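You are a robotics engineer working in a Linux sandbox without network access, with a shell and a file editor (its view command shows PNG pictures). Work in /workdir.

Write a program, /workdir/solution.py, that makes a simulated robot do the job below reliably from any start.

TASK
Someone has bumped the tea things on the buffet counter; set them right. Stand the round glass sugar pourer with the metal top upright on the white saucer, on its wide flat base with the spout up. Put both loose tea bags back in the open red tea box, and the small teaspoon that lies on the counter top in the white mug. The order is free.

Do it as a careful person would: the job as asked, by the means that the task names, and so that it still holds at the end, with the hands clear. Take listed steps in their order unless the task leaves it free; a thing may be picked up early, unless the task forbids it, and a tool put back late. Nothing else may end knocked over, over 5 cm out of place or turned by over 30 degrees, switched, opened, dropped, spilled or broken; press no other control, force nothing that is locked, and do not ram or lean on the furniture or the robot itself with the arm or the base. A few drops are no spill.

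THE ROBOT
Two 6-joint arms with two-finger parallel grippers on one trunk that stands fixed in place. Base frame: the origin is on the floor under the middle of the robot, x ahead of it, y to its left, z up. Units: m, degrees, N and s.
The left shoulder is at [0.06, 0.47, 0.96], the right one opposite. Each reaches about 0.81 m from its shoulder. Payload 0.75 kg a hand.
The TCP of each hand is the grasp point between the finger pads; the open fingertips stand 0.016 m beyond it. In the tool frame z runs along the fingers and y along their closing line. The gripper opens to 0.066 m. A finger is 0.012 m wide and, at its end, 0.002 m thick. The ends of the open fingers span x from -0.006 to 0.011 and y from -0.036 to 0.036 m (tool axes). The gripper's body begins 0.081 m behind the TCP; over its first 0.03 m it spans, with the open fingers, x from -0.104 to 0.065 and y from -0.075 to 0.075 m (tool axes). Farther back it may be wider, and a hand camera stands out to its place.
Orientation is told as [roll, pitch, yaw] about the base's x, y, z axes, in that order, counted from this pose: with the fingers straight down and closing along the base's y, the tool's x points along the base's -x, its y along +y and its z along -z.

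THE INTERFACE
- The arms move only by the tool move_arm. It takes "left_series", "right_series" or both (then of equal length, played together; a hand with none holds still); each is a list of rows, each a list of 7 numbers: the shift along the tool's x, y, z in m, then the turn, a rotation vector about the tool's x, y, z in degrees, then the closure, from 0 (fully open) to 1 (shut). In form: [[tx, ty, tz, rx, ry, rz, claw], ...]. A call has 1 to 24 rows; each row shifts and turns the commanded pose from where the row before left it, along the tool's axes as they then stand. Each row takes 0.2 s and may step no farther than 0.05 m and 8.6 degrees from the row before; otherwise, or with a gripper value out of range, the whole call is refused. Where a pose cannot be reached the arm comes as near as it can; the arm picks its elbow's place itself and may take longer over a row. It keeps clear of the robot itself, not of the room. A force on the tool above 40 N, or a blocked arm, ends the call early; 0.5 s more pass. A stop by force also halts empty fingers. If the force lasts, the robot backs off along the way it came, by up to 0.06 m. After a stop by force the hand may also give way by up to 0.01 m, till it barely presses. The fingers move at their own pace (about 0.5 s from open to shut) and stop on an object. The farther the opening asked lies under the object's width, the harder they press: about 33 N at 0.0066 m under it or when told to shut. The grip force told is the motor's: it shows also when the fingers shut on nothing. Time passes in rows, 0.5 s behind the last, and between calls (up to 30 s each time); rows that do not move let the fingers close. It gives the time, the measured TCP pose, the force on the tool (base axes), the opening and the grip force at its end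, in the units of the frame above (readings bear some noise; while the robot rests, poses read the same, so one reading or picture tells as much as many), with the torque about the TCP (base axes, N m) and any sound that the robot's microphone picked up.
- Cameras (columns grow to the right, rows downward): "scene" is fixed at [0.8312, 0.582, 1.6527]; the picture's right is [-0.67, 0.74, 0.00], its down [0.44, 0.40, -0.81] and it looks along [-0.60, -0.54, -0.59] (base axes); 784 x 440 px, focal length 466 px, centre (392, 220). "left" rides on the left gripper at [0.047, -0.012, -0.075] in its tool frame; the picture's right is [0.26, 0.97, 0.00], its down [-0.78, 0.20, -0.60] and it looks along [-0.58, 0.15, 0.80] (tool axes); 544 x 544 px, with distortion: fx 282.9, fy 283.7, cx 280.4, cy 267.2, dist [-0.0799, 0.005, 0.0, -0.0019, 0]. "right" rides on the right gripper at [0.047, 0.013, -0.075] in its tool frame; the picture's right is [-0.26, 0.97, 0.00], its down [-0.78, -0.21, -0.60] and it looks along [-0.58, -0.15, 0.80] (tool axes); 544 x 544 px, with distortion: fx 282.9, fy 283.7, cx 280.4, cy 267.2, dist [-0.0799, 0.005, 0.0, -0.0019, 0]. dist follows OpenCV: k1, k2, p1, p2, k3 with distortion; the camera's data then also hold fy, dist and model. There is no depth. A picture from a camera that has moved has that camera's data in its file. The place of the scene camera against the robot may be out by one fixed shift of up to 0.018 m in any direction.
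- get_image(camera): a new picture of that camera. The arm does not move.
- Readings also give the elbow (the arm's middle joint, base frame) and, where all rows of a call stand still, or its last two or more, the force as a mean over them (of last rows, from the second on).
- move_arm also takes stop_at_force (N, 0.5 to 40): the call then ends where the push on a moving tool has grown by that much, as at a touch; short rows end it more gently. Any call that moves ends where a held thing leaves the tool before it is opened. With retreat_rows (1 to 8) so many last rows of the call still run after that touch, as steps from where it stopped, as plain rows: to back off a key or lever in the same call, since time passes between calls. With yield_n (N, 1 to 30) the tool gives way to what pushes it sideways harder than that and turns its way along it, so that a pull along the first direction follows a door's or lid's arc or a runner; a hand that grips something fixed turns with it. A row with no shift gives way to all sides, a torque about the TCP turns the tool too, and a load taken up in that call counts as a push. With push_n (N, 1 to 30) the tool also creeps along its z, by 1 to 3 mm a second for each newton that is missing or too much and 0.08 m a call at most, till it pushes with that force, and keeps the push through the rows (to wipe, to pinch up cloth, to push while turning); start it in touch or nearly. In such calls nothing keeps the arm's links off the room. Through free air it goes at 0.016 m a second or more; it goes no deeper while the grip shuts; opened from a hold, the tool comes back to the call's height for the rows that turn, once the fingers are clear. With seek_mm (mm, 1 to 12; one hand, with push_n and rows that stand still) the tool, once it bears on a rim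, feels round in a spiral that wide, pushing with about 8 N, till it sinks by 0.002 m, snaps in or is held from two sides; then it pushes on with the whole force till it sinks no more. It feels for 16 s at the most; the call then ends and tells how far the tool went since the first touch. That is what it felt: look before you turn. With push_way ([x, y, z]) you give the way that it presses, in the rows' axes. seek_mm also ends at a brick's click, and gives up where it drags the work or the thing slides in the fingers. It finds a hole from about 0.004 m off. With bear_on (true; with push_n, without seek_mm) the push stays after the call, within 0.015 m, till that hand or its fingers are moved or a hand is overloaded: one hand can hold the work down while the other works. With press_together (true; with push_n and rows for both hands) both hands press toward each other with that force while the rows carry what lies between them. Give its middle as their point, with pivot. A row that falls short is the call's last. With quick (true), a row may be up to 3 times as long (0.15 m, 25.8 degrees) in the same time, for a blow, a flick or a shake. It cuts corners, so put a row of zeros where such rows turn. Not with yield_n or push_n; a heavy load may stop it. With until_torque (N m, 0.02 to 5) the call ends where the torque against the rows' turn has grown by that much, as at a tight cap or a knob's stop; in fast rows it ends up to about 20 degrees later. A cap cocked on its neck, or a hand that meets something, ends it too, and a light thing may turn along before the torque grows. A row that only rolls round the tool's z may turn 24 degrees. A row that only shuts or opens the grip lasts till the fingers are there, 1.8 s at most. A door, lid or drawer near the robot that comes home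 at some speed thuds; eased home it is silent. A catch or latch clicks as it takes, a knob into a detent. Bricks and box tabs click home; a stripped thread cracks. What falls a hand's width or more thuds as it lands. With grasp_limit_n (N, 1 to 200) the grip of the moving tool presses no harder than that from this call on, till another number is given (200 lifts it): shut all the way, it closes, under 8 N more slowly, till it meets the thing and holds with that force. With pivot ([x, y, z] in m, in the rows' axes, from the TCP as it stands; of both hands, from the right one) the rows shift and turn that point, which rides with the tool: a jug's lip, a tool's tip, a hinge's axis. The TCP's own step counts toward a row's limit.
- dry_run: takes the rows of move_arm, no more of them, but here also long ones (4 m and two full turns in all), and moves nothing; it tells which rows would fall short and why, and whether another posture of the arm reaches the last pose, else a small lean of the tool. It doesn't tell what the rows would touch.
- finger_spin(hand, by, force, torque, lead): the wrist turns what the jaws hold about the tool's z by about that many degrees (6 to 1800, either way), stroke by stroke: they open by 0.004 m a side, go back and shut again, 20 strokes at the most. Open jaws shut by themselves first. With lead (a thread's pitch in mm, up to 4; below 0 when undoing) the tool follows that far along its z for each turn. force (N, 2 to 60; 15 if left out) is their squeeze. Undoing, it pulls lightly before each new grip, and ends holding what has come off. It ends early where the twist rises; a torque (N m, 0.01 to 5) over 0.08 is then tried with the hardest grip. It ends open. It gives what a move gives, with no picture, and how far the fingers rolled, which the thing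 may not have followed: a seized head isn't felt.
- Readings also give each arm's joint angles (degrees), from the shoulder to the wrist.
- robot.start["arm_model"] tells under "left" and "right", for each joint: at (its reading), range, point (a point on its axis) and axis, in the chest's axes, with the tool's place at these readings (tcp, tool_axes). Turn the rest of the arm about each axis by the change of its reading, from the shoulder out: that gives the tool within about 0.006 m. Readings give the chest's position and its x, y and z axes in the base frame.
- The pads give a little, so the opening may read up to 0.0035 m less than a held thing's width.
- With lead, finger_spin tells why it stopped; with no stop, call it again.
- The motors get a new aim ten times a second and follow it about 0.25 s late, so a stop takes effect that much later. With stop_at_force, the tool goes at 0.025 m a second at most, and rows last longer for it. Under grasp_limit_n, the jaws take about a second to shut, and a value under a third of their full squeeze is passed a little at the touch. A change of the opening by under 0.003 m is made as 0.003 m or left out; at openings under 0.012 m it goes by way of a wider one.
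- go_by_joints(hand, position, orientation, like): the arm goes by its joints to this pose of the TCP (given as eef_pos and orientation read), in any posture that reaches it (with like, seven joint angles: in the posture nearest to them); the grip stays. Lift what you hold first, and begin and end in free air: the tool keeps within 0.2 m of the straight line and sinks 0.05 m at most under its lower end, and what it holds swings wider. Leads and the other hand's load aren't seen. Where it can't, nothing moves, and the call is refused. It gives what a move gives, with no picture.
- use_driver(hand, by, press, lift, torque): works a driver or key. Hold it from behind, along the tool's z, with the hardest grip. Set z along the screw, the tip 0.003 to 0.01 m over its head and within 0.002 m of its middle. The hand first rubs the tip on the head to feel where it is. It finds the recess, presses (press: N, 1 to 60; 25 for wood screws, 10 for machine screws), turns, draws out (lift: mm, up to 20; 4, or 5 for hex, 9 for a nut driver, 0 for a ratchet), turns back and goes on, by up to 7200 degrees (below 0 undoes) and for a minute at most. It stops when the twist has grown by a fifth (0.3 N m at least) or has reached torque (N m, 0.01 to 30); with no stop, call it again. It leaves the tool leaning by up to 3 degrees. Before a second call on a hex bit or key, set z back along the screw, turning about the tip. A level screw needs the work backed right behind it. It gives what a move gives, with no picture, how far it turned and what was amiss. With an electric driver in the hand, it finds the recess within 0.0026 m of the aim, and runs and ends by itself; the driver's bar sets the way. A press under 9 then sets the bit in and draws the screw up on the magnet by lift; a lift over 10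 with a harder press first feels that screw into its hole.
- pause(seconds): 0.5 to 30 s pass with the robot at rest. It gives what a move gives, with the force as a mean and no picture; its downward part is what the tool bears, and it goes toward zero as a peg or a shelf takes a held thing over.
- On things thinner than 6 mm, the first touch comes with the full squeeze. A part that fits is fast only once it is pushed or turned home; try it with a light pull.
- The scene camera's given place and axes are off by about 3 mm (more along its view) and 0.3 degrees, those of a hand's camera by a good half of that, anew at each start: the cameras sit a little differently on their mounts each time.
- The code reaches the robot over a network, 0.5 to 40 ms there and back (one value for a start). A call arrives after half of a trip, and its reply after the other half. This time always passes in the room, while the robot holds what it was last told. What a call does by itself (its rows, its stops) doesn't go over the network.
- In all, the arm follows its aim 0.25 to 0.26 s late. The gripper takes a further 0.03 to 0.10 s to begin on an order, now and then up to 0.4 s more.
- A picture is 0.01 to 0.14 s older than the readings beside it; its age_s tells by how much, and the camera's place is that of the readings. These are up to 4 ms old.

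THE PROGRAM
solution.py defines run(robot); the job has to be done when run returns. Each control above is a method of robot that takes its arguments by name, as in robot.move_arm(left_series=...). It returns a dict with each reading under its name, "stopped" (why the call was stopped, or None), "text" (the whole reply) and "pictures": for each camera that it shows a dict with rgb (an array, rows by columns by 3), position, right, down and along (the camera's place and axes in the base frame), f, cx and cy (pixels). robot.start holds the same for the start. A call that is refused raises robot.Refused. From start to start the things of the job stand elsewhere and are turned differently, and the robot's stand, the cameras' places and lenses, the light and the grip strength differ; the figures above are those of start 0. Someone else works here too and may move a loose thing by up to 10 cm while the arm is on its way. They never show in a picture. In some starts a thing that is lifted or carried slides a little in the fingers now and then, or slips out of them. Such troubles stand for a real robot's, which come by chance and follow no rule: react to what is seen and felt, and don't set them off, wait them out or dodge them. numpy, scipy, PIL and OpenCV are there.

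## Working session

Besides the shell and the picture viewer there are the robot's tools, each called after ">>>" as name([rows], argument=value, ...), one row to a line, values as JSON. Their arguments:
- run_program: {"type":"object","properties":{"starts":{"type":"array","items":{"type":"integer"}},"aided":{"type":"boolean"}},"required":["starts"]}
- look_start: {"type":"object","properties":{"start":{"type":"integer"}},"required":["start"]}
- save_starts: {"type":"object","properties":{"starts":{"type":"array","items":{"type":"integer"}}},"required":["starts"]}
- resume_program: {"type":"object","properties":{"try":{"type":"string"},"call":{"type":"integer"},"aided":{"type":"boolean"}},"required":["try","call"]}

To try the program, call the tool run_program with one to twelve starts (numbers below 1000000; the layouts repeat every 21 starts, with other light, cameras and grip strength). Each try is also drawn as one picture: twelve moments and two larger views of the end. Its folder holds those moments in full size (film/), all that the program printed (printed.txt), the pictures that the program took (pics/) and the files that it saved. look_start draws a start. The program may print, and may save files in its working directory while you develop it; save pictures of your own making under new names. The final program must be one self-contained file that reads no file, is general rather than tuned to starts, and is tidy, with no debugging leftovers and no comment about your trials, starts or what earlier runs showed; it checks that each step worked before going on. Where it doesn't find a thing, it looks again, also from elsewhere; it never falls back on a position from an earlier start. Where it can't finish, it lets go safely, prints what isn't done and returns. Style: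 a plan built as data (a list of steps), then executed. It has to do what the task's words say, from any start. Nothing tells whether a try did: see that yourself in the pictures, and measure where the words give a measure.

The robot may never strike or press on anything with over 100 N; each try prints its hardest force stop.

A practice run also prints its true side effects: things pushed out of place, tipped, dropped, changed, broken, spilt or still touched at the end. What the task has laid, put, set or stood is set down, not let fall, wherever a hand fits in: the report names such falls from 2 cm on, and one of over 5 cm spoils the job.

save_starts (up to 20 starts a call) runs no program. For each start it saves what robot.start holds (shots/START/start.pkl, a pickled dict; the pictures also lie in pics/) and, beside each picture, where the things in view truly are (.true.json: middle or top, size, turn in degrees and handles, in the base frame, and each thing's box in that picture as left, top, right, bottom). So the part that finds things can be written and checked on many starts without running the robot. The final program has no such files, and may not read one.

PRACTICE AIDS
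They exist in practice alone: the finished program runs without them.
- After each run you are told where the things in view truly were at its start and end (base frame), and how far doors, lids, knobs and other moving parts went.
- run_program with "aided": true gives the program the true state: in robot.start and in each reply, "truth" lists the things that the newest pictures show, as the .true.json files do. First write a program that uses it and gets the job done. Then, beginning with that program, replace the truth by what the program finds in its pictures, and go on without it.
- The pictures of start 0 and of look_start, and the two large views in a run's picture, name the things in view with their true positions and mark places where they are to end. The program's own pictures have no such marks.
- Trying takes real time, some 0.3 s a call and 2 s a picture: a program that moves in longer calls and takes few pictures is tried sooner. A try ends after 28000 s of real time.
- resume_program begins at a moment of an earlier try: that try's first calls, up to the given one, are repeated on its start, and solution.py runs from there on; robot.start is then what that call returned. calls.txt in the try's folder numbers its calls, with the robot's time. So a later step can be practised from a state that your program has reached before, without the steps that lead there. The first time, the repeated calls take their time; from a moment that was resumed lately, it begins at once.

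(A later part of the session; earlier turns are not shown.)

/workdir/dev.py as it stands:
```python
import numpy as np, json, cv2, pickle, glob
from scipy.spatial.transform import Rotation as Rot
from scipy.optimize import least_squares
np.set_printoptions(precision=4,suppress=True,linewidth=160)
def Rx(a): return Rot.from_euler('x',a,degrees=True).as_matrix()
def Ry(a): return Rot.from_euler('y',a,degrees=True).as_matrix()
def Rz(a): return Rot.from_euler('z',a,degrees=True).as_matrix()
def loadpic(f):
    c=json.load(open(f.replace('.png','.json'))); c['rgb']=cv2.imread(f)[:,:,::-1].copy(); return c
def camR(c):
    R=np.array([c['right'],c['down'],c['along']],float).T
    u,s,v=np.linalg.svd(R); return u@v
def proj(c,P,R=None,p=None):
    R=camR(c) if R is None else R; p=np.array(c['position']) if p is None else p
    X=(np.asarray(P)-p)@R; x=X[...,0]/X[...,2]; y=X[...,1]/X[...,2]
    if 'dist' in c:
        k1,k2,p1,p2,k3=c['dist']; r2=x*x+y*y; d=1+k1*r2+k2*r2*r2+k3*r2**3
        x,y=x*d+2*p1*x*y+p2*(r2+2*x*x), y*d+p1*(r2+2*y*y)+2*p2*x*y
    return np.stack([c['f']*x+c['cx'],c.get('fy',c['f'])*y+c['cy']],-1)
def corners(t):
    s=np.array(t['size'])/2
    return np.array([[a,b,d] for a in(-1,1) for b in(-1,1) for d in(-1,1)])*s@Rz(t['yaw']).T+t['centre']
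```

```bash
cd /workdir; cat > kin.py <<'E'
import numpy as np
from scipy.spatial.transform import Rotation as Rot
def Rx(a):
    c,s=np.cos(np.radians(a)),np.sin(np.radians(a)); return np.array([[1,0,0],[0,c,-s],[0,s,c]])
def Ry(a):
    c,s=np.cos(np.radians(a)),np.sin(np.radians(a)); return np.array([[c,0,s],[0,1,0],[-s,0,c]])
def Rz(a):
    c,s=np.cos(np.radians(a)),np.sin(np.radians(a)); return np.array([[c,-s,0],[s,c,0],[0,0,1]])
R0=np.diag([-1.,1,-1])
SH={'left':np.array([0.06,0.47,0.96]),'right':np.array([0.06,-0.47,0.96])}
SG={'left':np.array([-1,1,1,-1,1,-1]),'right':np.ones(6)}
UP=np.array([0.05955,0,0.3]); FORE=0.3; HAND=0.1997
LO=np.array([-175,-104,2,-175,-105,-175]); HI=np.array([175,70,178,175,126,175])
def joints(r,h): return np.delete(np.array(r[h+'_joint angles']),2)*SG[h]
def fk(h,q):
    A=Rz(q[0])@Ry(q[1]); e=SH[h]+A@UP; B=A@Ry(q[2]); w=e+B[:,2]*FORE
    R=B@Rz(q[3])@Ry(q[4])@Rz(q[5]); return w+R[:,2]*HAND,R
def ik(h,p,R):
    w=p-R[:,2]*HAND-SH[h]; q1=np.degrees(np.arctan2(w[1],w[0])); r=np.hypot(w[0],w[1]); d=np.linalg.norm(w)
    L=np.linalg.norm(UP); off=np.degrees(np.arctan2(UP[0],UP[2]))
    c=(d*d-L*L-FORE**2)/(2*L*FORE)
    if abs(c)>1: return None
    b=np.arccos(c); a=np.arctan2(r,w[2])-np.arctan2(FORE*np.sin(b),L+FORE*np.cos(b))
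    q2=np.degrees(a)-off; q3=np.degrees(b)+off
    M=(Rz(q1)@Ry(q2+q3)).T@R
    q5=np.degrees(np.arccos(np.clip(M[2,2],-1,1))); q4=np.degrees(np.arctan2(M[1,2],M[0,2])); q6=np.degrees(np.arctan2(M[2,1],-M[2,0]))
    return np.array([q1,q2,q3,q4,q5,q6])
def ok(q): return q is not None and np.all(q>LO+3) and np.all(q<HI-3) and q[2]>24
def pose(r,h):
    return np.array(r[h+'_eef_pos']), Rot.from_euler('xyz',r[h+'_orientation'],degrees=True).as_matrix()@R0
def lean(h,p,tilt,roll=0,side=0):
    """tool leaning outward by tilt in the arm's plane, rolled about its z"""
    d=p-SH[h]; return Rz(np.degrees(np.arctan2(d[1],d[0])))@Rx(side)@Ry(-tilt)@R0@Rz(roll)
E
cat > head.py <<'E'
import pickle,time
LOG=[]
class Arm:
    def __init__(s,robot,h):
        s.robot=robot; s.h=h; s.p,s.R=pose(robot.start,h); s.claw=0; s.r=robot.start
    def go(s,p,R,claw=None,pic=False,v=0.04,w=8,still=0,**kw):
        h=s.h; p0,Ra=s.p,s.R; p=np.array(p,float)
        if claw is not None: s.claw=claw
        rv=Rot.from_matrix(Ra.T@R).as_rotvec()
        n=int(max(1,np.ceil(np.linalg.norm(p-p0)/v),np.ceil(np.degrees(np.linalg.norm(rv))/w)))
        rows=[]
        for i in range(n):
            Ri=Ra@Rot.from_rotvec(rv*i/n).as_matrix()
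            if not ok(ik(h,p0+(p-p0)*(i+1)/n,Ra@Rot.from_rotvec(rv*(i+1)/n).as_matrix())):
                print('unreachable',p); return None
            rows.append([*map(float,Ri.T@(p-p0)/n),*map(float,np.degrees(rv)/n),s.claw])
        rows+=[[0,0,0,0,0,0,s.claw]]*still
        for k in range(0,len(rows),24):
            r=s.robot.move_arm(**{h+'_series':rows[k:k+24]},**kw)
        s.p,s.R=p,R
        if 'left_eef_pos' not in r:
            if not LOG: print(r.keys(), r['text'])
        s.r=r
        q,Q=pose(r,h)
        print(h,np.round(p,3),'err mm',np.round((q-p)*1000,1),'rot',np.round(np.degrees(Rot.from_matrix(Q@R.T).as_rotvec()),1),'dq',np.round(joints(r,h)-ik(h,p,R),1),r['stopped'],r[h+'_contact_force'],r[h+'_gripper_width'],r[h+'_finger_force'])
        rec=dict(h=h,cmd=(p,R),r={k:v for k,v in r.items() if k!='pictures'})
        if pic:
            g=s.robot.get_image(camera=h); rec['pic']=g['pictures'][h]; rec['truth']=g.get('truth')
        LOG.append(rec)
        return r
E
cat > exp.py <<'E'
def run(robot):
    st=robot.start
    T={t['name']:t for t in st['truth']}
    rng=np.random.default_rng(1)
    sau=np.array(T['saucer']['centre'])
    for h in ('right','left'):
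        a=Arm(robot,h); home=(a.p,a.R)
        k=0
        while k<16:
            d=sau-SH[h]; d[2]=0; d/=np.linalg.norm(d)
            p=sau-d*rng.uniform(-0.03,0.15)+rng.uniform(-0.07,0.07,3); p[2]=rng.uniform(1.08,1.16)
            R=lean(h,p,rng.uniform(-5,35),rng.uniform(-60,60),rng.uniform(-15,15))
            if p[0]<0.28 or not ok(ik(h,p,R)): continue
            if a.go(p,R,pic=True,claw=0): k+=1
        a.go(*home)
    LOG.append(dict(start=st))
    pickle.dump(LOG,open('log.pkl','wb'))
E
cat kin.py head.py exp.py > solution.py
python3 - <<'E'
from kin import *
import pickle
for s in range(3):
  d=pickle.load(open(f'shots/{s}/start.pkl','rb'))
  for h in SH:
    p,R=pose(d,h); print(joints(d,h),ik(h,p,R).round(2),fk(h,joints(d,h))[0]-p)
E
```

```text
[-2.000e-01 -1.930e+01  9.090e+01  1.000e-01  1.088e+02 -2.000e-01] [-2.0000e-01 -1.9260e+01  9.0890e+01  1.0000e-01  1.0877e+02 -2.7000e-01] [-2.82728588e-04 -8.91982697e-06  1.22268406e-04]
[ 0.000e+00 -1.930e+01  9.090e+01  1.000e-01  1.089e+02 -1.000e-01] [-6.0000e-02 -1.9340e+01  9.1000e+01  1.1000e-01  1.0874e+02 -3.0000e-02] [-0.00023095  0.00022975  0.00032501]
[ 1.000e-01 -1.930e+01  9.100e+01 -1.000e-01  1.088e+02  2.000e-01] [ 2.000e-01 -1.931e+01  9.101e+01 -1.000e-01  1.088e+02  2.700e-01] [ 3.41027188e-05 -4.10834100e-04  2.80316865e-05]
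[-1.000e-01 -1.930e+01  9.090e+01  0.000e+00  1.088e+02 -2.000e-01] [-9.000e-02 -1.936e+01  9.095e+01 -0.000e+00  1.088e+02 -1.000e-01] [ 3.17308640e-04 -1.94332544e-05  2.19951933e-05]
[-1.000e-01 -1.930e+01  9.080e+01 -0.000e+00  1.089e+02 -1.000e-01] [-7.0000e-02 -1.9340e+01  9.0860e+01 -0.0000e+00  1.0878e+02 -1.7000e-01] [-0.0001484  -0.00011914  0.00011868]
[ 1.000e-01 -1.930e+01  9.090e+01 -1.000e-01  1.089e+02 -1.000e-01] [ 4.0000e-02 -1.9330e+01  9.1010e+01 -1.1000e-01  1.0872e+02 -1.0000e-01] [-0.00033074  0.00028907  0.00042501]
```

>>> run_program(starts=[0,7,6], aided=true)

```text
start 0: the program ran to its end; ended at 62 s after 66 calls; force stops 0; side effects: none; picture: runs/004_start0/film.png
truly, at the start (base frame, m): sugar pourer middle [0.464, -0.062, 0.931], turned 169.0 degrees; saucer middle [0.36, 0.022, 0.91], turned -93.0 degrees; tea bag middle [0.324, 0.167, 0.905], turned 35.0 degrees; tea box middle [0.577, 0.189, 0.939], turned 104.0 degrees; tea bag middle [0.311, 0.308, 0.905], turned -61.0 degrees; teaspoon middle [0.337, -0.109, 0.907], turned -177.0 degrees; mug middle [0.338, -0.206, 0.947], turned -179.0 degrees; walnut half middle [0.422, 0.511, 0.975], turned -88.0 degrees; walnut half middle [0.413, 0.514, 0.962], turned -170.0 degrees; prune middle [0.407, 0.404, 0.957], turned -153.0 degrees; walnut half middle [0.411, 0.563, 0.965], turned -108.0 degrees; walnut half middle [0.41, 0.582, 0.974], turned -179.0 degrees; walnut half middle [0.416, 0.524, 0.949], turned 116.0 degrees; prune middle [0.39, 0.382, 0.948], turned -114.0 degrees; walnut half middle [0.437, 0.555, 0.969], turned 123.0 degrees; walnut half middle [0.435, 0.536, 0.96], turned -51.0 degrees
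truly, at the end (base frame, m): sugar pourer middle [0.464, -0.062, 0.931], turned 169.0 degrees; saucer middle [0.36, 0.022, 0.91], turned -93.0 degrees; tea bag middle [0.324, 0.167, 0.905], turned 35.0 degrees; tea box middle [0.577, 0.189, 0.939], turned 104.0 degrees; tea bag middle [0.311, 0.308, 0.905], turned -61.0 degrees; teaspoon middle [0.337, -0.109, 0.907], turned -177.0 degrees; mug middle [0.338, -0.206, 0.947], turned -179.0 degrees; prune middle [0.407, 0.404, 0.957], turned -153.0 degrees; prune middle [0.39, 0.382, 0.948], turned -114.0 degrees; prune middle [0.409, 0.412, 0.941], turned -163.0 degrees; prune middle [0.435, 0.42, 0.95], turned 178.0 degrees; prune middle [0.399, 0.392, 0.929], turned -111.0 degrees; prune middle [0.446, 0.398, 0.948], turned 171.0 degrees; prune middle [0.394, 0.362, 0.932], turned -55.0 degrees; prune middle [0.434, 0.381, 0.941], turned 173.0 degrees; prune middle [0.469, 0.404, 0.956], turned 174.0 degrees
 -0.47   1.158] err mm [-1.   0.1 -4.6] rot [-0.   0.9  0.3] dq [-0.   0.1  0.8 -0.  -0.  -0.3] None [-3.5, 1.5, -10.5] 0.066 0.1
left [0.298 0.029 1.11 ] err mm [-0.2  4.1 -4.9] rot [ 1.1 -0.2  0.4] dq [-0.1 -0.3  1.2  1.   0.  -0.4] None [-9.0, 14.7, -8.9] 0.066 0.1
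left [0.351 0.046 1.096] err mm [-2.4 -0.4 -2.6] rot [ 0.3  0.1 -0.1] dq [-0.3 -0.4  1.2  0.1 -0.5 -0.1] None [-14.6, 19.1, -12.7] 0.066 0.1
left [0.43  0.042 1.109] err mm [  0.2  -5.2 -20.7] rot [2.  1.4 0.1] dq [-0.3  2.1 -0.2  0.2  0.5 -0.3] None [10.9, -17.8, 6.2] 0.066 0.0
left [0.346 0.159 1.137] err mm [  4.3  -6.8 -13. ] rot [ 1.6  0.3 -0.4] dq [-0.6  2.2 -0.6  0.9 -0.2  0.2] None [11.3, -14.3, 7.1] 0.066 0.0
left [0.316 0.123 1.129] err mm [ 1.1  1.9 -0.7] rot [ 0.5 -0.3 -0.3] dq [-0.   0.1 -0.1  0.6  0.3  0.6] None [-14.9, 16.7, -14.8] 0.066 0.0
left [0.309 0.197 1.135] err mm [ 1.9 -2.7 -8.1] rot [1.6 0.9 0.3] dq [-0.2  1.6 -0.5  0.4  0.9 -0.4] None [9.2, -11.3, 8.0] 0.066 0.0
left [0.38  0.102 1.137] err mm [-3.3  0.6 -1.8] rot [1.  0.  0.4] dq [-0.7 -0.1  0.2  1.1  0.6 -0.8] None [-12.3, 11.2, -9.1] 0.066 0.1
left [0.356 0.145 1.152] err mm [-1.8 -1.9 -1.4] rot [ 0.4 -0.4 -0.8] dq [-0.7 -0.1  0.5  0.7 -0.2  0.6] None [-15.0, 16.9, -17.2] 0.066 0.0
left [0.35  0.024 1.097] err mm [ 0.5  0.5 -0.4] rot [0.5 0.1 0.7] dq [-0.   0.6 -0.9  0.3  1.  -0.4] None [2.8, -4.5, 8.9] 0.066 0.0
left [0.349 0.078 1.155] err mm [  1.   -5.6 -13.7] rot [ 2.2  0.5 -0.5] dq [-0.5  2.  -0.6  0.7  0.7  0.3] None [8.4, -15.1, 9.3] 0.066 0.0
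left [0.315 0.145 1.098] err mm [ 0.5 -0.5  0.4] rot [-0.1 -0.5  0.4] dq [-0.2 -0.1  0.1  0.4 -0.2 -0.5] None [-5.0, 8.5, -5.2] 0.066 0.1
left [0.286 0.062 1.111] err mm [ 1.3  2.1 -2.9] rot [ 1.4 -0.3  0.4] dq [-0.2  0.4 -0.3  1.2  0.9 -0.4] None [-2.5, 5.6, -0.4] 0.066 0.0
left [0.302 0.146 1.123] err mm [  2.9  -6.1 -10.2] rot [ 1.   0.4 -0.2] dq [-0.2  1.7 -0.4  0.2 -0.3  0. ] None [9.3, -12.9, 6.3] 0.066 0.0
left [0.381 0.124 1.152] err mm [-0.7  0.1 -2.5] rot [ 0.7 -0.4  0.4] dq [-0.4 -0.6  1.4  1.  -0.7 -0.2] None [-15.2, 14.7, -15.9] 0.066 0.0
left [0.282 0.116 1.135] err mm [  4.6  -3.7 -12.3] rot [ 1.7  0.5 -0.3] dq [ 0.   1.9 -0.3  0.5  0.2  0.4] None [13.5, -17.1, 10.8] 0.066 0.1
left [0.288 0.07  1.098] err mm [-2.2  1.6 -1.3] rot [ 0.8 -0.4  0.2] dq [-0.4 -0.3  0.6  0.8  0.1 -0.3] None [-13.4, 15.7, -10.6] 0.066 0.1
left [0.301 0.47  1.158] err mm [ 3.7 -2.  -6.9] rot [-0.4  1.1 -0.4] dq [-0.1  1.   0.6 -0.4 -0.4  0.2] None [1.9, -1.0, -7.3] 0.066 0.1

start 7: the program ran to its end; ended at 68 s after 66 calls; force stops 0; side effects: none; picture: runs/004_start7/film.png
truly, at the start (base frame, m): sugar pourer middle [0.516, -0.011, 0.931], turned -180.0 degrees; saucer middle [0.383, 0.076, 0.91], turned -178.0 degrees; tea bag middle [0.358, 0.201, 0.905], turned 8.0 degrees; tea box middle [0.582, 0.217, 0.939], turned -176.0 degrees; tea bag middle [0.296, 0.327, 0.905], turned 162.0 degrees; teaspoon middle [0.399, -0.061, 0.907], turned 6.0 degrees; mug middle [0.455, -0.173, 0.947], turned -76.0 degrees; walnut half middle [0.367, 0.543, 0.975], turned -77.0 degrees; prune middle [0.371, 0.435, 0.957], turned -142.0 degrees; walnut half middle [0.357, 0.545, 0.962], turned -159.0 degrees; prune middle [0.36, 0.411, 0.948], turned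 -103.0 degrees; prune middle [0.396, 0.456, 0.95], turned -171.0 degrees; walnut half middle [0.394, 0.543, 0.962], turned -166.0 degrees; prune middle [0.372, 0.443, 0.941], turned -152.0 degrees; walnut half middle [0.401, 0.56, 0.968], turned 79.0 degrees; walnut half middle [0.358, 0.554, 0.949], turned 127.0 degrees
truly, at the end (base frame, m): sugar pourer middle [0.516, -0.011, 0.931], turned -180.0 degrees; saucer middle [0.383, 0.076, 0.91], turned -178.0 degrees; tea bag middle [0.358, 0.201, 0.905], turned 8.0 degrees; tea box middle [0.582, 0.217, 0.939], turned -176.0 degrees; tea bag middle [0.296, 0.327, 0.905], turned 162.0 degrees; teaspoon middle [0.399, -0.061, 0.907], turned 6.0 degrees; mug middle [0.455, -0.173, 0.947], turned -76.0 degrees; walnut half middle [0.367, 0.543, 0.975], turned -77.0 degrees; prune middle [0.371, 0.435, 0.957], turned -142.0 degrees; prune middle [0.36, 0.411, 0.948], turned -103.0 degrees; prune middle [0.396, 0.456, 0.95], turned -171.0 degrees; prune middle [0.372, 0.443, 0.941], turned -152.0 degrees; walnut half middle [0.394, 0.543, 0.962], turned -166.0 degrees; walnut half middle [0.401, 0.56, 0.968], turned 79.0 degrees; walnut half middle [0.345, 0.592, 0.965], turned -97.0 degrees; walnut half middle [0.374, 0.57, 0.96], turned -40.0 degrees
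0
right [ 0.3   -0.47   1.158] err mm [ 3.6  2.6 -0.2] rot [-0.   0.2  0.2] dq [ 0.6  0.8 -0.6  0.   0.   0.3] None [8.9, 1.0, 5.8] 0.066 0.0
left [0.33  0.193 1.098] err mm [-3.3  3.3 -1.7] rot [0.6 0.1 0.8] dq [-0.3 -0.6  1.1  0.4  0.2 -0.9] None [-11.1, 13.4, -9.5] 0.066 0.0
left [0.304 0.113 1.111] err mm [ 2.2 -2.2 -9.1] rot [1.9 0.3 0.6] dq [-0.5  1.5 -0.5  1.2  0.6 -1. ] None [11.6, -13.5, 8.8] 0.066 0.1
left [0.317 0.194 1.123] err mm [ 2.4 -5.4 -8.1] rot [ 0.9  0.3 -0.2] dq [-0.3  1.5 -0.2  0.3 -0.3 -0.1] None [9.7, -13.0, 7.3] 0.066 0.0
left [0.397 0.173 1.152] err mm [-1.7 -0.6 -1.3] rot [ 0.9 -0.5  0.3] dq [-0.7 -0.1  0.3  1.2  0.  -0.5] None [-16.6, 15.0, -17.4] 0.066 0.0
left [0.301 0.167 1.135] err mm [ 4.1 -3.3 -9.7] rot [ 1.6  0.6 -0.1] dq [-0.1  1.8 -0.5  0.6  0.4  0.1] None [13.6, -13.7, 11.6] 0.066 0.0
left [0.31  0.124 1.098] err mm [ 0.2  1.9 -1.5] rot [ 1.2 -0.1  0.4] dq [-0.3  0.3 -0.3  0.9  0.8 -0.6] None [-12.8, 13.8, -10.1] 0.066 0.0
left [0.309 0.152 1.149] err mm [ 0.3 -3.7 -7.5] rot [1.7 0.6 0.2] dq [-0.7  1.5 -0.7  1.   1.  -0.7] None [8.2, -12.7, 9.3] 0.066 0.0
left [0.334 0.138 1.097] err mm [-0.5  0.5 -1.9] rot [ 0.7 -0.3 -0.4] dq [-0.3  0.1  0.2  0.7  0.2  0.3] None [-10.2, 14.2, -10.4] 0.066 0.1
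left [0.382 0.16  1.126] err mm [-1.3  0.5 -2.4] rot [ 0.2 -0.1 -0.1] dq [-0.2 -0.3  0.9  0.2 -0.5 -0. ] None [-12.4, 12.7, -13.7] 0.066 0.0
left [0.366 0.231 1.1  ] err mm [ 4.6 -3.9 -9.9] rot [1.2 0.8 0.3] dq [-0.1  2.1 -0.7  0.2  0.2 -0.3] None [14.1, -13.3, 6.8] 0.066 0.0
left [0.424 0.115 1.131] err mm [-2.5  1.8 -3.4] rot [1.  0.2 0.3] dq [-0.4 -0.3  0.8  0.9  0.3 -0.6] None [-14.1, 11.2, -10.3] 0.066 0.1
left [0.347 0.131 1.157] err mm [ 2.6 -0.7 -1.8] rot [ 0.6 -0.2 -0. ] dq [-0.   0.7 -0.7  0.6  0.3  0.3] None [-12.8, 18.3, -17.6] 0.066 0.1
left [0.384 0.051 1.128] err mm [-0.4  3.2 -2.9] rot [0.7 0.3 0.5] dq [ 0.1 -0.2  0.8  0.3  0.4 -0.3] None [-13.2, 20.7, -13.3] 0.066 0.1
left [0.367 0.162 1.114] err mm [  3.3  -6.7 -12.1] rot [0.9 0.7 0.2] dq [-0.3  2.  -0.8  0.  -0.  -0.4] None [13.6, -17.5, 9.0] 0.066 0.0
left [0.28  0.127 1.136] err mm [ 0.9 -4.9 -6.8] rot [ 1.8  0.5 -0.1] dq [-0.4  1.8 -1.1  0.3  1.2  0. ] None [7.5, -14.1, 9.2] 0.066 0.0
left [0.299 0.127 1.093] err mm [ 0.3  0.2 -2.8] rot [ 0.4 -0.   0.6] dq [ 0.   0.3  0.3  0.2 -0.  -0.6] None [-9.6, 17.6, -12.3] 0.066 0.0
left [0.3   0.47  1.157] err mm [ 2.2 -1.9 -6. ] rot [ 0.2  1.3 -0.4] dq [-0.6  0.9  0.5  0.3 -0.  -0.1] None [1.0, -0.3, -8.4] 0.066 0.0

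start 6: the program ran to its end; ended at 71 s after 66 calls; force stops 0; side effects: none; picture: runs/004_start6/film.png
truly, at the start (base frame, m): sugar pourer middle [0.561, -0.204, 0.931], turned 172.0 degrees; saucer middle [0.406, -0.133, 0.91], turned 85.0 degrees; tea bag middle [0.398, 0.006, 0.905], turned 60.0 degrees; tea box middle [0.534, 0.008, 0.939], turned 4.0 degrees; tea bag middle [0.345, 0.198, 0.905], turned 46.0 degrees; teaspoon middle [0.468, -0.271, 0.907], turned 13.0 degrees; mug middle [0.408, -0.383, 0.947], turned -10.0 degrees; walnut half middle [0.398, 0.501, 0.978], turned 27.0 degrees; walnut half middle [0.411, 0.46, 0.977], turned -150.0 degrees; walnut half middle [0.4, 0.424, 0.974], turned -170.0 degrees; walnut half middle [0.422, 0.485, 0.979], turned 27.0 degrees; walnut half middle [0.401, 0.451, 0.965], turned -7.0 degrees; walnut half middle [0.438, 0.474, 0.986], turned -56.0 degrees; walnut half middle [0.405, 0.492, 0.965], turned 151.0 degrees; walnut half middle [0.404, 0.405, 0.965], turned -100.0 degrees; walnut half middle [0.407, 0.447, 0.949], turned 62.0 degrees
truly, at the end (base frame, m): sugar pourer middle [0.561, -0.204, 0.931], turned 172.0 degrees; saucer middle [0.406, -0.133, 0.91], turned 85.0 degrees; tea bag middle [0.398, 0.006, 0.905], turned 60.0 degrees; tea box middle [0.534, 0.008, 0.939], turned 4.0 degrees; tea bag middle [0.345, 0.198, 0.905], turned 46.0 degrees; teaspoon middle [0.468, -0.271, 0.907], turned 13.0 degrees; mug middle [0.408, -0.383, 0.947], turned -10.0 degrees; walnut half middle [0.398, 0.501, 0.978], turned 27.0 degrees; walnut half middle [0.411, 0.46, 0.977], turned -150.0 degrees; walnut half middle [0.4, 0.424, 0.974], turned -170.0 degrees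; walnut half middle [0.422, 0.485, 0.979], turned 27.0 degrees; walnut half middle [0.401, 0.451, 0.965], turned -7.0 degrees; walnut half middle [0.438, 0.474, 0.986], turned -56.0 degrees; walnut half middle [0.404, 0.405, 0.965], turned -100.0 degrees; walnut half middle [0.444, 0.499, 0.972], turned -91.0 degrees; walnut half middle [0.429, 0.468, 0.957], turned 62.0 degrees
 0.5 -0.  -0.3 -0.6 -0.2] None [12.1, 0.8, 7.9] 0.0659 0.0
left [ 0.322 -0.068  1.083] err mm [ 1.4  4.6 -5.7] rot [ 0.9 -0.2  0.3] dq [ 0.1 -0.9  2.5  0.6 -0.8 -0.3] None [-9.3, 25.8, -11.7] 0.0659 0.1
left [0.302 0.    1.094] err mm [  2.9  -5.7 -20.9] rot [ 2.7  0.3 -0.6] dq [-0.4  3.1 -1.5  1.   1.   0.3] None [13.3, -24.5, 9.5] 0.0659 0.0
left [0.284 0.017 1.154] err mm [  3.6  -6.1 -23.8] rot [2.8 1.1 0.1] dq [-0.1  2.5  0.2  0.3  0.2  0. ] None [0.7, -0.5, -7.2] 0.0659 0.0
left [ 0.305 -0.072  1.093] err mm [ 2.7  1.2 -2.1] rot [ 1.1 -0.3  0.7] dq [-0.   1.7 -2.9  1.   2.2 -0.5] None [-11.1, 24.6, -13.2] 0.0659 0.0
left [ 0.33  -0.053  1.103] err mm [  2.7  -5.7 -25.4] rot [ 2.7  0.7 -0.5] dq [-0.3  3.3 -1.7  0.5  1.1  0.4] None [11.7, -22.0, 6.4] 0.0659 0.0
left [0.297 0.024 1.085] err mm [  2.6  -3.7 -16.9] rot [2.2 0.5 0.5] dq [-0.2  2.3 -0.7  0.8  0.7 -0.6] None [8.9, -19.1, 5.8] 0.0659 0.0
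left [ 0.307 -0.026  1.08 ] err mm [-0.7  0.6 -3.1] rot [ 0.8 -0.6 -0.6] dq [-0.3 -0.2  1.1  0.7 -0.4  0.6] None [-10.1, 22.7, -12.3] 0.0659 0.1
left [0.378 0.003 1.16 ] err mm [  1.9  -5.4 -26.3] rot [ 2.9  0.8 -0.4] dq [-0.5  1.8  1.2  1.  -0.2  0.3] None [12.4, -19.2, 7.9] 0.0659 0.1
left [ 0.343 -0.017  1.117] err mm [ 3.5 -2.9 -9.7] rot [ 1.1  0.1 -0.1] dq [ 0.1  1.5 -0.9  0.3  0.5  0.4] None [7.1, -12.7, 7.0] 0.0659 0.1
left [0.383 0.008 1.112] err mm [  1.2  -4.7 -23.4] rot [ 2.6  0.9 -0.4] dq [-0.5  2.4 -0.1  0.7  0.4  0.2] None [16.9, -21.6, 10.1] 0.0659 0.1
left [ 0.318 -0.066  1.119] err mm [ 1.   1.  -4.2] rot [ 0.7 -0.1  0.5] dq [-0.1  0.2  0.3  0.8  0.2 -0.4] None [-11.5, 25.0, -12.9] 0.0659 0.0
left [ 0.378 -0.038  1.137] err mm [-2.1 -2.6 -4.3] rot [ 0.9 -0.2 -0.4] dq [-0.5  0.7 -0.6  0.6  0.6  0.2] None [-15.8, 23.9, -15.0] 0.0659 0.0
left [ 0.381 -0.024  1.099] err mm [  3.7  -5.5 -22.7] rot [2.2 1.2 0.3] dq [-0.   3.1 -1.6  0.1  1.2  0. ] None [13.5, -26.7, 10.1] 0.0659 0.0
left [ 0.361 -0.052  1.12 ] err mm [-0.2 -0.7 -3.8] rot [ 1.4 -0.6 -0.1] dq [-0.5  1.1 -1.5  1.3  1.3 -0. ] None [-16.1, 23.2, -14.5] 0.0659 0.0
left [2.980e-01 1.000e-03 1.119e+00] err mm [  6.2  -4.4 -19.7] rot [1.8 0.2 0.3] dq [-0.   2.   0.2  0.9 -0.5  0.2] None [17.6, -26.2, 11.9] 0.0659 0.1
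left [0.398 0.046 1.117] err mm [  3.6  -5.6 -19.5] rot [2.2 1.1 0.2] dq [-0.4  2.6 -1.1  1.1  0.8 -0.8] None [14.6, -17.9, 7.5] 0.0659 0.0
left [0.3   0.469 1.158] err mm [ 3.4 -0.9 -6.8] rot [-0.1  1.  -0.3] dq [-0.1  0.9  0.6 -0.1 -0.5  0.2] None [1.8, -0.4, -7.8] 0.0659 0.1
```

```bash
cd /workdir
cat > ba.py <<'E'
from dev import *
import kin,sys
from scipy.sparse import lil_matrix
def undist(c,uv):
    K=np.array([[c['f'],0,c['cx']],[0,c.get('fy',c['f']),c['cy']],[0,0,1]])
    return cv2.undistortPointsIter(np.asarray(uv,float).reshape(-1,1,2),K,np.array(c.get('dist',np.zeros(5)),float),None,None,(3,30,1e-9)).reshape(-1,2)
def tracks(pics,masks):
    sift=cv2.SIFT_create(contrastThreshold=0.015)
    F=[]
    for c,m in zip(pics,masks):
        k,d=sift.detectAndCompute(cv2.cvtColor(c['rgb'],cv2.COLOR_RGB2GRAY),m)
        d=np.sqrt(d/d.sum(1,keepdims=True))
        F.append((undist(c,[x.pt for x in k]),d))
    par={}
    def find(a):
        while par.setdefault(a,a)!=a: a=par[a]
        return a
    bf=cv2.BFMatcher()
    for i in range(len(pics)):
        for j in range(i):
            m=[a for a,b in bf.knnMatch(F[i][1],F[j][1],k=2) if a.distance<0.75*b.distance]
            if len(m)<15: continue
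            a=F[i][0][[x.queryIdx for x in m]]; b=F[j][0][[x.trainIdx for x in m]]
            E,inl=cv2.findEssentialMat(a,b,np.eye(3),cv2.RANSAC,0.999,1.0/283)
            if inl is None or inl.sum()<15: continue
            for x,o in zip(m,inl.ravel()):
                if o: par[find((i,x.queryIdx))]=find((j,x.trainIdx))
    G={}
    for a in list(par): G.setdefault(find(a),[]).append(a)
    return [[(i,F[i][0][k]) for i,k in g] for g in G.values() if len(g)>=3 and len({i for i,_ in g})==len(g)]
def tri(Rs,ps,tr):
    A=np.zeros((3,3)); b=np.zeros(3)
    for i,x in tr:
        d=Rs[i]@np.r_[x,1]; d/=np.linalg.norm(d); M=np.eye(3)-np.outer(d,d); A+=M; b+=M@ps[i]
    return np.linalg.solve(A+1e-9*np.eye(3),b)
def bundle(Rs,ps,TR,wp=1/0.01,wr=1/0.08,iters=30):
    R0=np.array(Rs); p0=np.array(ps); Rs=R0.copy(); ps=p0.copy(); n=len(Rs)
    X=np.array([tri(Rs,ps,t) for t in TR])
    ci=np.array([i for t in TR for i,_ in t]); pi=np.array([k for k,t in enumerate(TR) for _ in t]); ob=np.array([x for t in TR for _,x in t])
    for it in range(iters):
        Y=np.einsum('nji,nj->ni',Rs[ci],X[pi]-ps[ci]); z=np.maximum(Y[:,2],0.02)
        r=(Y[:,:2]/z[:,None]-ob)*283; e=np.linalg.norm(r,axis=1)
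        s=max(0.7,30*0.7**it); w=1/(1+(e/s)**2)*(Y[:,2]>0.03)
        Jy=np.zeros((len(z),2,3)); Jy[:,0,0]=Jy[:,1,1]=283/z; Jy[:,:,2]=-283*Y[:,:2]/z[:,None]**2
        Jx=np.einsum('nab,ncb->nac',Jy,Rs[ci]); D=X[pi]-ps[ci]
        Jc=np.concatenate([-Jx,np.cross(Jx,D[:,None,:])],2)
        U=np.zeros((n,6,6)); V=np.zeros((len(X),3,3)); gc=np.zeros((n,6)); gx=np.zeros((len(X),3)); W=np.zeros((len(X),n,6,3))
        np.add.at(U,ci,np.einsum('n,nai,naj->nij',w,Jc,Jc)); np.add.at(V,pi,np.einsum('n,nai,naj->nij',w,Jx,Jx))
        np.add.at(gc,ci,np.einsum('n,nai,na->ni',w,Jc,r)); np.add.at(gx,pi,np.einsum('n,nai,na->ni',w,Jx,r))
        W[pi,ci]=np.einsum('n,nai,naj->nij',w,Jc,Jx); W=W.reshape(len(X),n*6,3)
        pw=np.r_[[wp**2]*3,[wr**2]*3]
        U+=np.diag(pw); gc+=pw*np.c_[ps-p0,Rot.from_matrix(Rs@R0.transpose(0,2,1)).as_rotvec()]
        Vi=np.linalg.inv(V+np.eye(3)*(30+1e-4*np.trace(V,axis1=1,axis2=2)[:,None,None]))
        WV=W@Vi; S=-WV.transpose(1,0,2).reshape(n*6,-1)@W.transpose(1,0,2).reshape(n*6,-1).T
        for i in range(n): S[6*i:6*i+6,6*i:6*i+6]+=U[i]
        dc=-np.linalg.solve(S,gc.ravel()-np.einsum('pij,pj->i',WV,gx))
        dx=-np.einsum('pij,pj->pi',Vi,gx+np.einsum('pij,i->pj',W,dc))
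        dc=dc.reshape(n,6); ps+=dc[:,:3]; Rs=Rot.from_rotvec(dc[:,3:]).as_matrix()@Rs; X+=dx
    return Rs,ps,X,ci,pi,e
if __name__=='__main__':
  for run in sys.argv[1:]:
    L=pickle.load(open(f'runs/{run}/log.pkl','rb')); recs=[r for r in L if 'pic' in r]
    M={}
    for h in ('left','right'):
        g=np.percentile([r['pic']['rgb'].mean(2) for r in recs if r['h']==h],70,axis=0)
        M[h]=cv2.erode(((g>75)*255).astype(np.uint8),np.ones((13,13)))
    pics=[r['pic'] for r in recs]; TR=tracks(pics,[M[r['h']] for r in recs])
    Rs,ps,X,ci,pi,e=bundle([camR(c) for c in pics],[c['position'] for c in pics],TR,iters=50)
    print(run,len(TR),np.median(e),(e<1.5).mean(),np.bincount(ci[e<1.5]))
    pickle.dump((Rs,ps,X,ci,pi,e),open(f'runs/{run}/ba.pkl','wb'))
E
time python3 ba.py 004_start0 004_start7 004_start6
cat > a2.py <<'E'
from dev import *
import kin,sys
run=sys.argv[1]
L=pickle.load(open(f'runs/{run}/log.pkl','rb')); recs=[r for r in L if 'pic' in r]
Rs,ps,X,ci,pi,e=pickle.load(open(f'runs/{run}/ba.pkl','rb'))
for k,r in enumerate(recs):
    h=r['h']; c=r['pic']; p,R=kin.pose(r['r'],h); Rc=camR(c); D=Rs[k]@Rc.T
    pt=ps[k]+D@(p-c['position']); rv=np.degrees(Rot.from_matrix(D).as_rotvec())
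    print(h,kin.joints(r['r'],h),'dp',((pt-p)*1000).round(1),'base',rv.round(1),'tool',(R.T@rv).round(1))
E
python3 a2.py 004_start7
```

```text
004_start0 2283 0.2979676406231579 0.9092440119760479 [212 198 344 306 266 417 289 304 293 304 322 453 225 351 212 379 383 343 457 328 199 337 383 310 391 479 135 133 228 137 383 217]
004_start7 2093 0.2576412288240303 0.9341024638247947 [552 363 543 400 514 476 676 278 348 375 490 430 463 381 484 281 110  84 156 132 217 127 115 241 267 206  71 222 109 151 176 116]
004_start6 2383 0.26640077188529965 0.8868389807288337 [149 288 313 184 274 358 355 151 288 311 248 237 231 316 304 275 343 327 321 399 221 167 332 452 497 320 403 395 346 407 180 318]
right [ 67.7  27.1  47.3  -2.4  80.2 -23.2] dp [ 1.2  2.6 -0.6] base [ 1.8 -0.9 -1.7] tool [ 1.6 -1.5  1.5]
right [ 62.1  10.6  79.6 -14.9  59.6   7.2] dp [3.4 5.4 3.2] base [ 2.3 -1.2 -1.2] tool [ 0.6 -2.3  1.5]
right [ 60.9   1.8  81.   -1.4  66.2 -41.5] dp [1.  5.4 0. ] base [ 1.9 -0.9 -1.6] tool [ 1.9 -1.1  1.4]
right [56.9  9.9 69.7 12.3 69.9 36.5] dp [5.7 3.2 0.9] base [ 1.4 -1.  -2. ] tool [-0.5 -2.2  1.3]
right [57.7  4.1 78.9  3.6 72.8  2.6] dp [4.3 5.8 0.8] base [ 1.7 -1.3 -1.9] tool [ 0.8 -2.3  1.6]
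right [ 59.8  28.3  42.6  -4.2  87.6 -40.8] dp [-0.4  3.8 -0.4] base [ 1.8 -1.3 -1.7] tool [ 2.  -1.1  1.7]
right [ 67.3  34.5  34.9 -15.   82.  -23.3] dp [0.4 2.7 0.7] base [ 2.2 -1.1 -1.2] tool [ 1.6 -1.6  1.6]
right [61.2 28.7 53.  12.5 74.5 31.8] dp [6.1 2.3 1. ] base [ 1.2 -1.1 -2.1] tool [-0.1 -2.3  1.4]
right [49.3 11.7 80.2 16.1 58.1 11.5] dp [5.9 4.5 4.3] base [ 1.4 -1.1 -2.1] tool [ 0.2 -2.4  1.3]
right [ 67.7  25.9  43.4 -15.1  93.7 -51.7] dp [-0.4  3.4 -3.3] base [ 2.  -1.5 -1.5] tool [ 2.2 -0.5  1.8]
right [ 55.   29.7  44.8  12.1  80.6 -27.7] dp [0.6 3.9 2.1] base [ 1.4 -1.  -2. ] tool [ 1.7 -1.5  1.4]
right [ 65.2  23.5  54.2 -15.1  85.3   1.5] dp [ 3.6  4.9 -0. ] base [ 2.2 -1.7 -1.4] tool [ 0.9 -2.3  1.8]
right [ 63.3   3.   86.   -6.1  67.7 -19.7] dp [3.8 6.3 0.2] base [ 1.9 -1.2 -1.6] tool [ 1.6 -1.6  1.6]
right [ 63.5   4.5  81.4 -12.6  69.4 -52.8] dp [ 0.9  4.8 -1. ] base [ 2.1 -1.1 -1.4] tool [ 2.1 -0.5  1.7]
right [ 63.8  29.4  33.7  -1.6  93.3 -11.3] dp [ 1.1  3.5 -0.9] base [ 1.8 -1.3 -1.7] tool [ 1.4 -1.9  1.5]
right [46.5  6.6 71.3  5.4 73.  24.2] dp [4.6 5.4 3. ] base [ 1.6 -1.6 -1.8] tool [-0.2 -2.5  1.4]
left [-49.8   6.4  75.4   8.1 100.6  45.4] dp [ -2.9 -11.1   2.2] base [-4.5  2.3  2.3] tool [ 2.3 -4.5 -2.4]
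left [-52.1   6.5  75.3  -7.6  85.1  53.3] dp [-1.2 -8.2  7.8] base [-4.2  2.6  2.3] tool [ 0.7 -4.4 -3.1]
left [-54.4  -0.2  81.1  13.7  91.6  39.3] dp [ -4.4 -10.6  -0.1] base [-4.4  2.5  2. ] tool [ 2.4 -3.8 -3. ]
left [-40.5  19.7  45.3  -2.4 109.4  57.9] dp [-3.3 -8.8  6.4] base [-4.6  1.4  0.8] tool [ 0.6 -4.7 -1.1]
left [-49.8   6.7  69.1  -3.1 102.3 -16.9] dp [ -1.6 -10.2   4.1] base [-4.2  2.1  1.7] tool [ 4.6 -0.7 -1.8]
left [-48.6  14.1  65.2 -11.9 101.  -15.5] dp [ 0.3 -8.4  7.6] base [-4.2  2.1  2.2] tool [ 4.7 -1.1 -1.8]
left [-54.1  -9.1  89.8   4.3  69.3  50.4] dp [-3.9 -8.   3.4] base [-4.5  2.8  1.9] tool [ 0.7 -3.6 -4.2]
left [-51.    4.3  79.2   1.1  82.1 -48.1] dp [-1.3 -7.6  4.8] base [-4.4  2.3  2.3] tool [ 3.9  1.6 -3.4]
left [-44.5  12.5  61.8   1.   95.9 -46.1] dp [-2.8 -8.   4.8] base [-4.6  1.7  1.6] tool [ 4.3  1.6 -2.4]
left [-42.8   8.9  73.5   9.5 100.3 -11.1] dp [ -2.6 -11.1   2.2] base [-4.8  1.4  2.3] tool [ 4.9 -0.8 -2.4]
left [-40.4  12.3  65.7 -10.4  75.5  53.3] dp [-2.  -4.6 11. ] base [-5.2  2.   1.8] tool [ 0.5 -4.6 -3.6]
left [-52.9  15.8  51.    7.8 104.2 -25.3] dp [-2.3 -7.3  2.3] base [-4.1  2.   0.8] tool [ 4.3  0.1 -1.7]
left [-56.8  24.5  45.9  12.8  90.5  -8.7] dp [-1.3 -4.1  3.6] base [-4.   2.5  1.2] tool [ 3.8 -0.9 -2.9]
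left [-51.7  14.8  63.3  14.1  98.1  14.8] dp [-2.6 -8.8  1.9] base [-4.4  2.1  1.8] tool [ 3.8 -2.5 -2.6]
left [-63.8  -6.8  89.6  13.6  70.7 -47.1] dp [-1.5 -5.9 -1.5] base [-3.6  3.   2.1] tool [ 2.8  1.2 -4.1]
left [-60.2  14.5  65.8  11.3 103.   40.9] dp [-2.4 -8.2 -0. ] base [-3.8  2.6  2.1] tool [ 2.3 -3.9 -2.2]
real	1m1.991s
user	1m27.192s
sys	0m1.319s
```

```bash
cd /workdir; cat > a3.py <<'E'
from dev import *
import kin,sys
def chain(h,q):
    S=kin.SH[h]; A1=kin.Rz(q[0]); A=A1@kin.Ry(q[1]); e=S+A@kin.UP; B=A@kin.Ry(q[2]); w=e+B[:,2]*kin.FORE
    C=B@kin.Rz(q[3]); D=C@kin.Ry(q[4]); R=D@kin.Rz(q[5])
    ax=np.array([[0,0,1],A1[:,1],A1[:,1],B[:,2],C[:,1],R[:,2]]); pt=np.array([S,S,e,w,w,w])
    ms=[(0.8,(S+e)/2,1),(0.5,e+B[:,2]*.12,2),(0.4,e+B[:,2]*.25,3),(0.8,w+R[:,2]*0.08,5)]
    tau=np.array([sum(m*ax[j]@np.cross(c-pt[j],[0,0,-9.81]) for m,c,k in ms if k>=j) for j in range(6)])
    return ax,pt,tau
def fit(run,h,use,verbose=False):
    L=pickle.load(open(f'runs/{run}/log.pkl','rb')); recs=[r for r in L if 'pic' in r]
    Rs,ps,X,ci,pi,e=pickle.load(open(f'runs/{run}/ba.pkl','rb'))
    D=[]
    for k,r in enumerate(recs):
        if r['h']!=h: continue
        c=r['pic']; p,R=kin.pose(r['r'],h); q=kin.joints(r['r'],h); Rc=camR(c)
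        D.append((q,Rc,c['position'],Rs[k],ps[k],chain(h,q)[2],np.sign(q-kin.ik(h,*r['cmd']))))
    def res(x):
        o=[]
        for q,Rc,pc,Rt,pt,tau,sg in D:
            p,R=kin.fk(h,q); Rm=R.T@Rc; pm=R.T@(pc-p)
            dq=x[:6]*('q' in use)+x[6:12]*tau*('flex' in use)+x[12:18]*np.tanh(tau/0.05)*('play' in use)+x[31:37]*sg*('dir' in use)+x[37:43]*np.radians(q-D[0][0])*('gain' in use)
            p2,R2=kin.fk(h,q+dq)
            if 'mount' in use: Rm=Rot.from_rotvec(np.radians(x[18:21])).as_matrix()@Rm; pm=pm+x[21:24]/1000
            Rw=Rot.from_rotvec(np.radians(x[24:27])).as_matrix()
            c0=np.array([0.4,0,0.9])
            o.append(np.r_[(Rw@(p2+R2@pm-c0)*(1+x[30]/100)+c0+x[27:30]/1000-pt)*1000,np.degrees(Rot.from_matrix(Rw@R2@Rm@Rt.T).as_rotvec())*5])
        return np.r_[np.ravel(o),x[:18]*0.1,x[18:21]*0.3,x[21:24]*0.2,x[24:30]*[.1,.1,.1,.02,.02,.02],x[30]*0.1,x[31:]*0.1]
    s=least_squares(res,np.zeros(43)); r=s.fun[:len(D)*6].reshape(-1,6)
    print(run,h,use,'rms mm %.2f deg %.3f'%(np.sqrt((r[:,:3]**2).mean()),np.sqrt((r[:,3:]**2).mean())/5))
    if verbose: x=s.x.round(2); print('   q',x[:6],'flex',x[6:12],'play',x[12:18],'\n   mount',x[18:24],'world',x[24:31],'dir',x[31:37],'gain',x[37:43])
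for run in sys.argv[1:]:
  for h in('right','left'):
    for use,v in ((('q',),1),(('q','mount'),0),(('q','mount','flex'),0),(('q','mount','flex','play'),1),(('q','mount','flex','play','dir'),0),(('q','mount','flex','play','gain'),0)):
        fit(run,h,use,v)
E
python3 a3.py 004_start7 004_start0 004_start6
```

```text
004_start7 right ('q',) rms mm 0.83 deg 0.082
   q [-0.29  0.17 -0.47  0.36 -1.45  2.58] flex [ 0. -0. -0. -0. -0. -0.] play [-0.  0. -0.  0. -0.  0.] 
   mount [-0. -0. -0. -0. -0.  0.] world [-0.52 -1.62  0.73  0.93 -2.88  5.49 -2.6 ] dir [0. 0. 0. 0. 0. 0.] gain [0. 0. 0. 0. 0. 0.]
004_start7 right ('q', 'mount') rms mm 0.18 deg 0.037
004_start7 right ('q', 'mount', 'flex') rms mm 0.18 deg 0.035
004_start7 right ('q', 'mount', 'flex', 'play') rms mm 0.17 deg 0.035
   q [-0.29 -0.08 -0.04  0.01 -0.79  2.85] flex [-0.    0.01 -0.02  0.36  0.5   0.  ] play [ 0.   -0.08 -0.04 -0.03 -0.59 -0.  ] 
   mount [-0.1  -0.23 -0.41 -2.37  1.51  2.48] world [-0.36 -1.37  0.65  0.25 -3.58  5.87 -2.53] dir [0. 0. 0. 0. 0. 0.] gain [0. 0. 0. 0. 0. 0.]
004_start7 right ('q', 'mount', 'flex', 'play', 'dir') rms mm 0.16 deg 0.031
004_start7 right ('q', 'mount', 'flex', 'play', 'gain') rms mm 0.17 deg 0.032
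004_start7 left ('q',) rms mm 0.55 deg 0.085
   q [ 1.76  0.41  0.2  -5.41 -0.54 -1.1 ] flex [ 0. -0.  0.  0. -0. -0.] play [-0. -0.  0.  0. -0. -0.] 
   mount [ 0. -0. -0.  0. -0.  0.] world [-0.85 -2.01  0.25  5.52 -1.73 18.8  -2.35] dir [0. 0. 0. 0. 0. 0.] gain [0. 0. 0. 0. 0. 0.]
004_start7 left ('q', 'mount') rms mm 0.36 deg 0.057
004_start7 left ('q', 'mount', 'flex') rms mm 0.36 deg 0.054
004_start7 left ('q', 'mount', 'flex', 'play') rms mm 0.36 deg 0.053
   q [ 1.77  0.11  0.22 -5.36 -0.46 -1.07] flex [-0.    0.   -0.05 -0.08  0.09  0.  ] play [-0.    0.11  0.22  0.06 -0.02 -0.  ] 
   mount [ 0.03 -0.18  0.01  0.22 -0.03 -2.84] world [-0.71 -1.89  0.28  6.05 -2.4  14.58 -2.32] dir [0. 0. 0. 0. 0. 0.] gain [0. 0. 0. 0. 0. 0.]
004_start7 left ('q', 'mount', 'flex', 'play', 'dir') rms mm 0.36 deg 0.046
004_start7 left ('q', 'mount', 'flex', 'play', 'gain') rms mm 0.36 deg 0.050
004_start0 right ('q',) rms mm 0.61 deg 0.069
   q [ 0.91 -1.29 -0.43 -0.99  2.47  1.35] flex [-0. -0. -0.  0.  0.  0.] play [ 0. -0. -0.  0.  0.  0.] 
   mount [ 0. -0. -0.  0. -0. -0.] world [-0.93  1.62  0.35 -0.6   1.71 -2.67 -4.36] dir [0. 0. 0. 0. 0. 0.] gain [0. 0. 0. 0. 0. 0.]
004_start0 right ('q', 'mount') rms mm 0.27 deg 0.057
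004_start0 right ('q', 'mount', 'flex') rms mm 0.25 deg 0.052
004_start0 right ('q', 'mount', 'flex', 'play') rms mm 0.26 deg 0.052
   q [ 0.94 -0.26  0.01 -1.18  1.3   1.63] flex [ 0.   -0.02 -0.09 -0.02 -0.02  0.  ] play [-0.   -0.26  0.01  0.05  1.17  0.  ] 
   mount [-0.05 -0.1  -0.21  1.41  1.21  0.96] world [-0.37  1.4   0.41  0.46  2.88  5.1  -4.52] dir [0. 0. 0. 0. 0. 0.] gain [0. 0. 0. 0. 0. 0.]
004_start0 right ('q', 'mount', 'flex', 'play', 'dir') rms mm 0.24 deg 0.051
004_start0 right ('q', 'mount', 'flex', 'play', 'gain') rms mm 0.25 deg 0.041
004_start0 left ('q',) rms mm 0.66 deg 0.064
   q [-1.14  0.01 -0.5   3.5   1.11  2.08] flex [-0. -0. -0.  0.  0. -0.] play [ 0.  0. -0.  0.  0.  0.] 
   mount [ 0.  0. -0.  0. -0.  0.] world [ 0.24  0.87  0.82 -9.24  4.    8.97 -5.29] dir [0. 0. 0. 0. 0. 0.] gain [0. 0. 0. 0. 0. 0.]
004_start0 left ('q', 'mount') rms mm 0.28 deg 0.058
004_start0 left ('q', 'mount', 'flex') rms mm 0.26 deg 0.056
004_start0 left ('q', 'mount', 'flex', 'play') rms mm 0.26 deg 0.056
   q [-1.04 -0.07 -0.16  3.5   1.12  1.68] flex [-0.   -0.04 -0.04  0.15  0.19 -0.  ] play [ 0.   -0.07 -0.16 -0.01 -0.   -0.  ] 
   mount [-0.05 -0.05  0.54 -1.95 -0.57  2.13] world [ 0.54  1.14  0.85 -9.74  4.93  5.23 -4.68] dir [0. 0. 0. 0. 0. 0.] gain [0. 0. 0. 0. 0. 0.]
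004_start0 left ('q', 'mount', 'flex', 'play', 'dir') rms mm 0.24 deg 0.043
004_start0 left ('q', 'mount', 'flex', 'play', 'gain') rms mm 0.26 deg 0.055
004_start6 right ('q',) rms mm 0.91 deg 0.298
   q [ 1.73 -1.19 -1.03 -6.49  0.56 -2.77] flex [ 0. -0.  0.  0. -0.  0.] play [-0.  0. -0.  0. -0.  0.] 
   mount [-0. -0. -0.  0. -0.  0.] world [  0.93   2.5   -2.75 -11.26   4.95  -0.22  -6.74] dir [0. 0. 0. 0. 0. 0.] gain [0. 0. 0. 0. 0. 0.]
004_start6 right ('q', 'mount') rms mm 0.88 deg 0.292
004_start6 right ('q', 'mount', 'flex') rms mm 0.87 deg 0.271
004_start6 right ('q', 'mount', 'flex', 'play') rms mm 0.87 deg 0.271
   q [ 1.68 -0.55 -0.51 -6.59  0.62 -2.8 ] flex [0.   0.05 0.01 0.52 1.51 0.  ] play [ 0.   -0.55 -0.51  0.11  0.02 -0.  ] 
   mount [-0.12 -0.03  0.04  0.3   0.06 -0.35] world [  1.4    1.97  -2.67 -10.02   5.58   6.44  -7.39] dir [0. 0. 0. 0. 0. 0.] gain [0. 0. 0. 0. 0. 0.]
004_start6 right ('q', 'mount', 'flex', 'play', 'dir') rms mm 0.78 deg 0.237
004_start6 right ('q', 'mount', 'flex', 'play', 'gain') rms mm 0.69 deg 0.222
004_start6 left ('q',) rms mm 1.30 deg 0.306
   q [-1.57 -2.53  0.04  0.3  -1.99 -6.27] flex [ 0.  0. -0.  0.  0.  0.] play [ 0. -0. -0. -0.  0.  0.] 
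   mount [-0.  0.  0. -0.  0.  0.] world [ 3.74  2.7  -2.29 -2.95  7.8  -4.4  -6.29] dir [0. 0. 0. 0. 0. 0.] gain [0. 0. 0. 0. 0. 0.]
004_start6 left ('q', 'mount') rms mm 0.83 deg 0.286
004_start6 left ('q', 'mount', 'flex') rms mm 0.76 deg 0.255
004_start6 left ('q', 'mount', 'flex', 'play') rms mm 0.74 deg 0.252
   q [-1.53  0.3  -0.19  0.49 -9.42 -6.09] flex [ 0.   -0.1  -0.09  3.61  2.2  -0.  ] play [-0.    0.3  -0.19 -0.16  7.02 -0.  ] 
   mount [ 0.23  0.04 -0.03  2.77 -2.66  1.13] world [ 2.25  2.01 -2.17 -2.89  7.62 18.53 -8.06] dir [0. 0. 0. 0. 0. 0.] gain [0. 0. 0. 0. 0. 0.]
004_start6 left ('q', 'mount', 'flex', 'play', 'dir') rms mm 0.72 deg 0.204
004_start6 left ('q', 'mount', 'flex', 'play', 'gain') rms mm 0.71 deg 0.242
```

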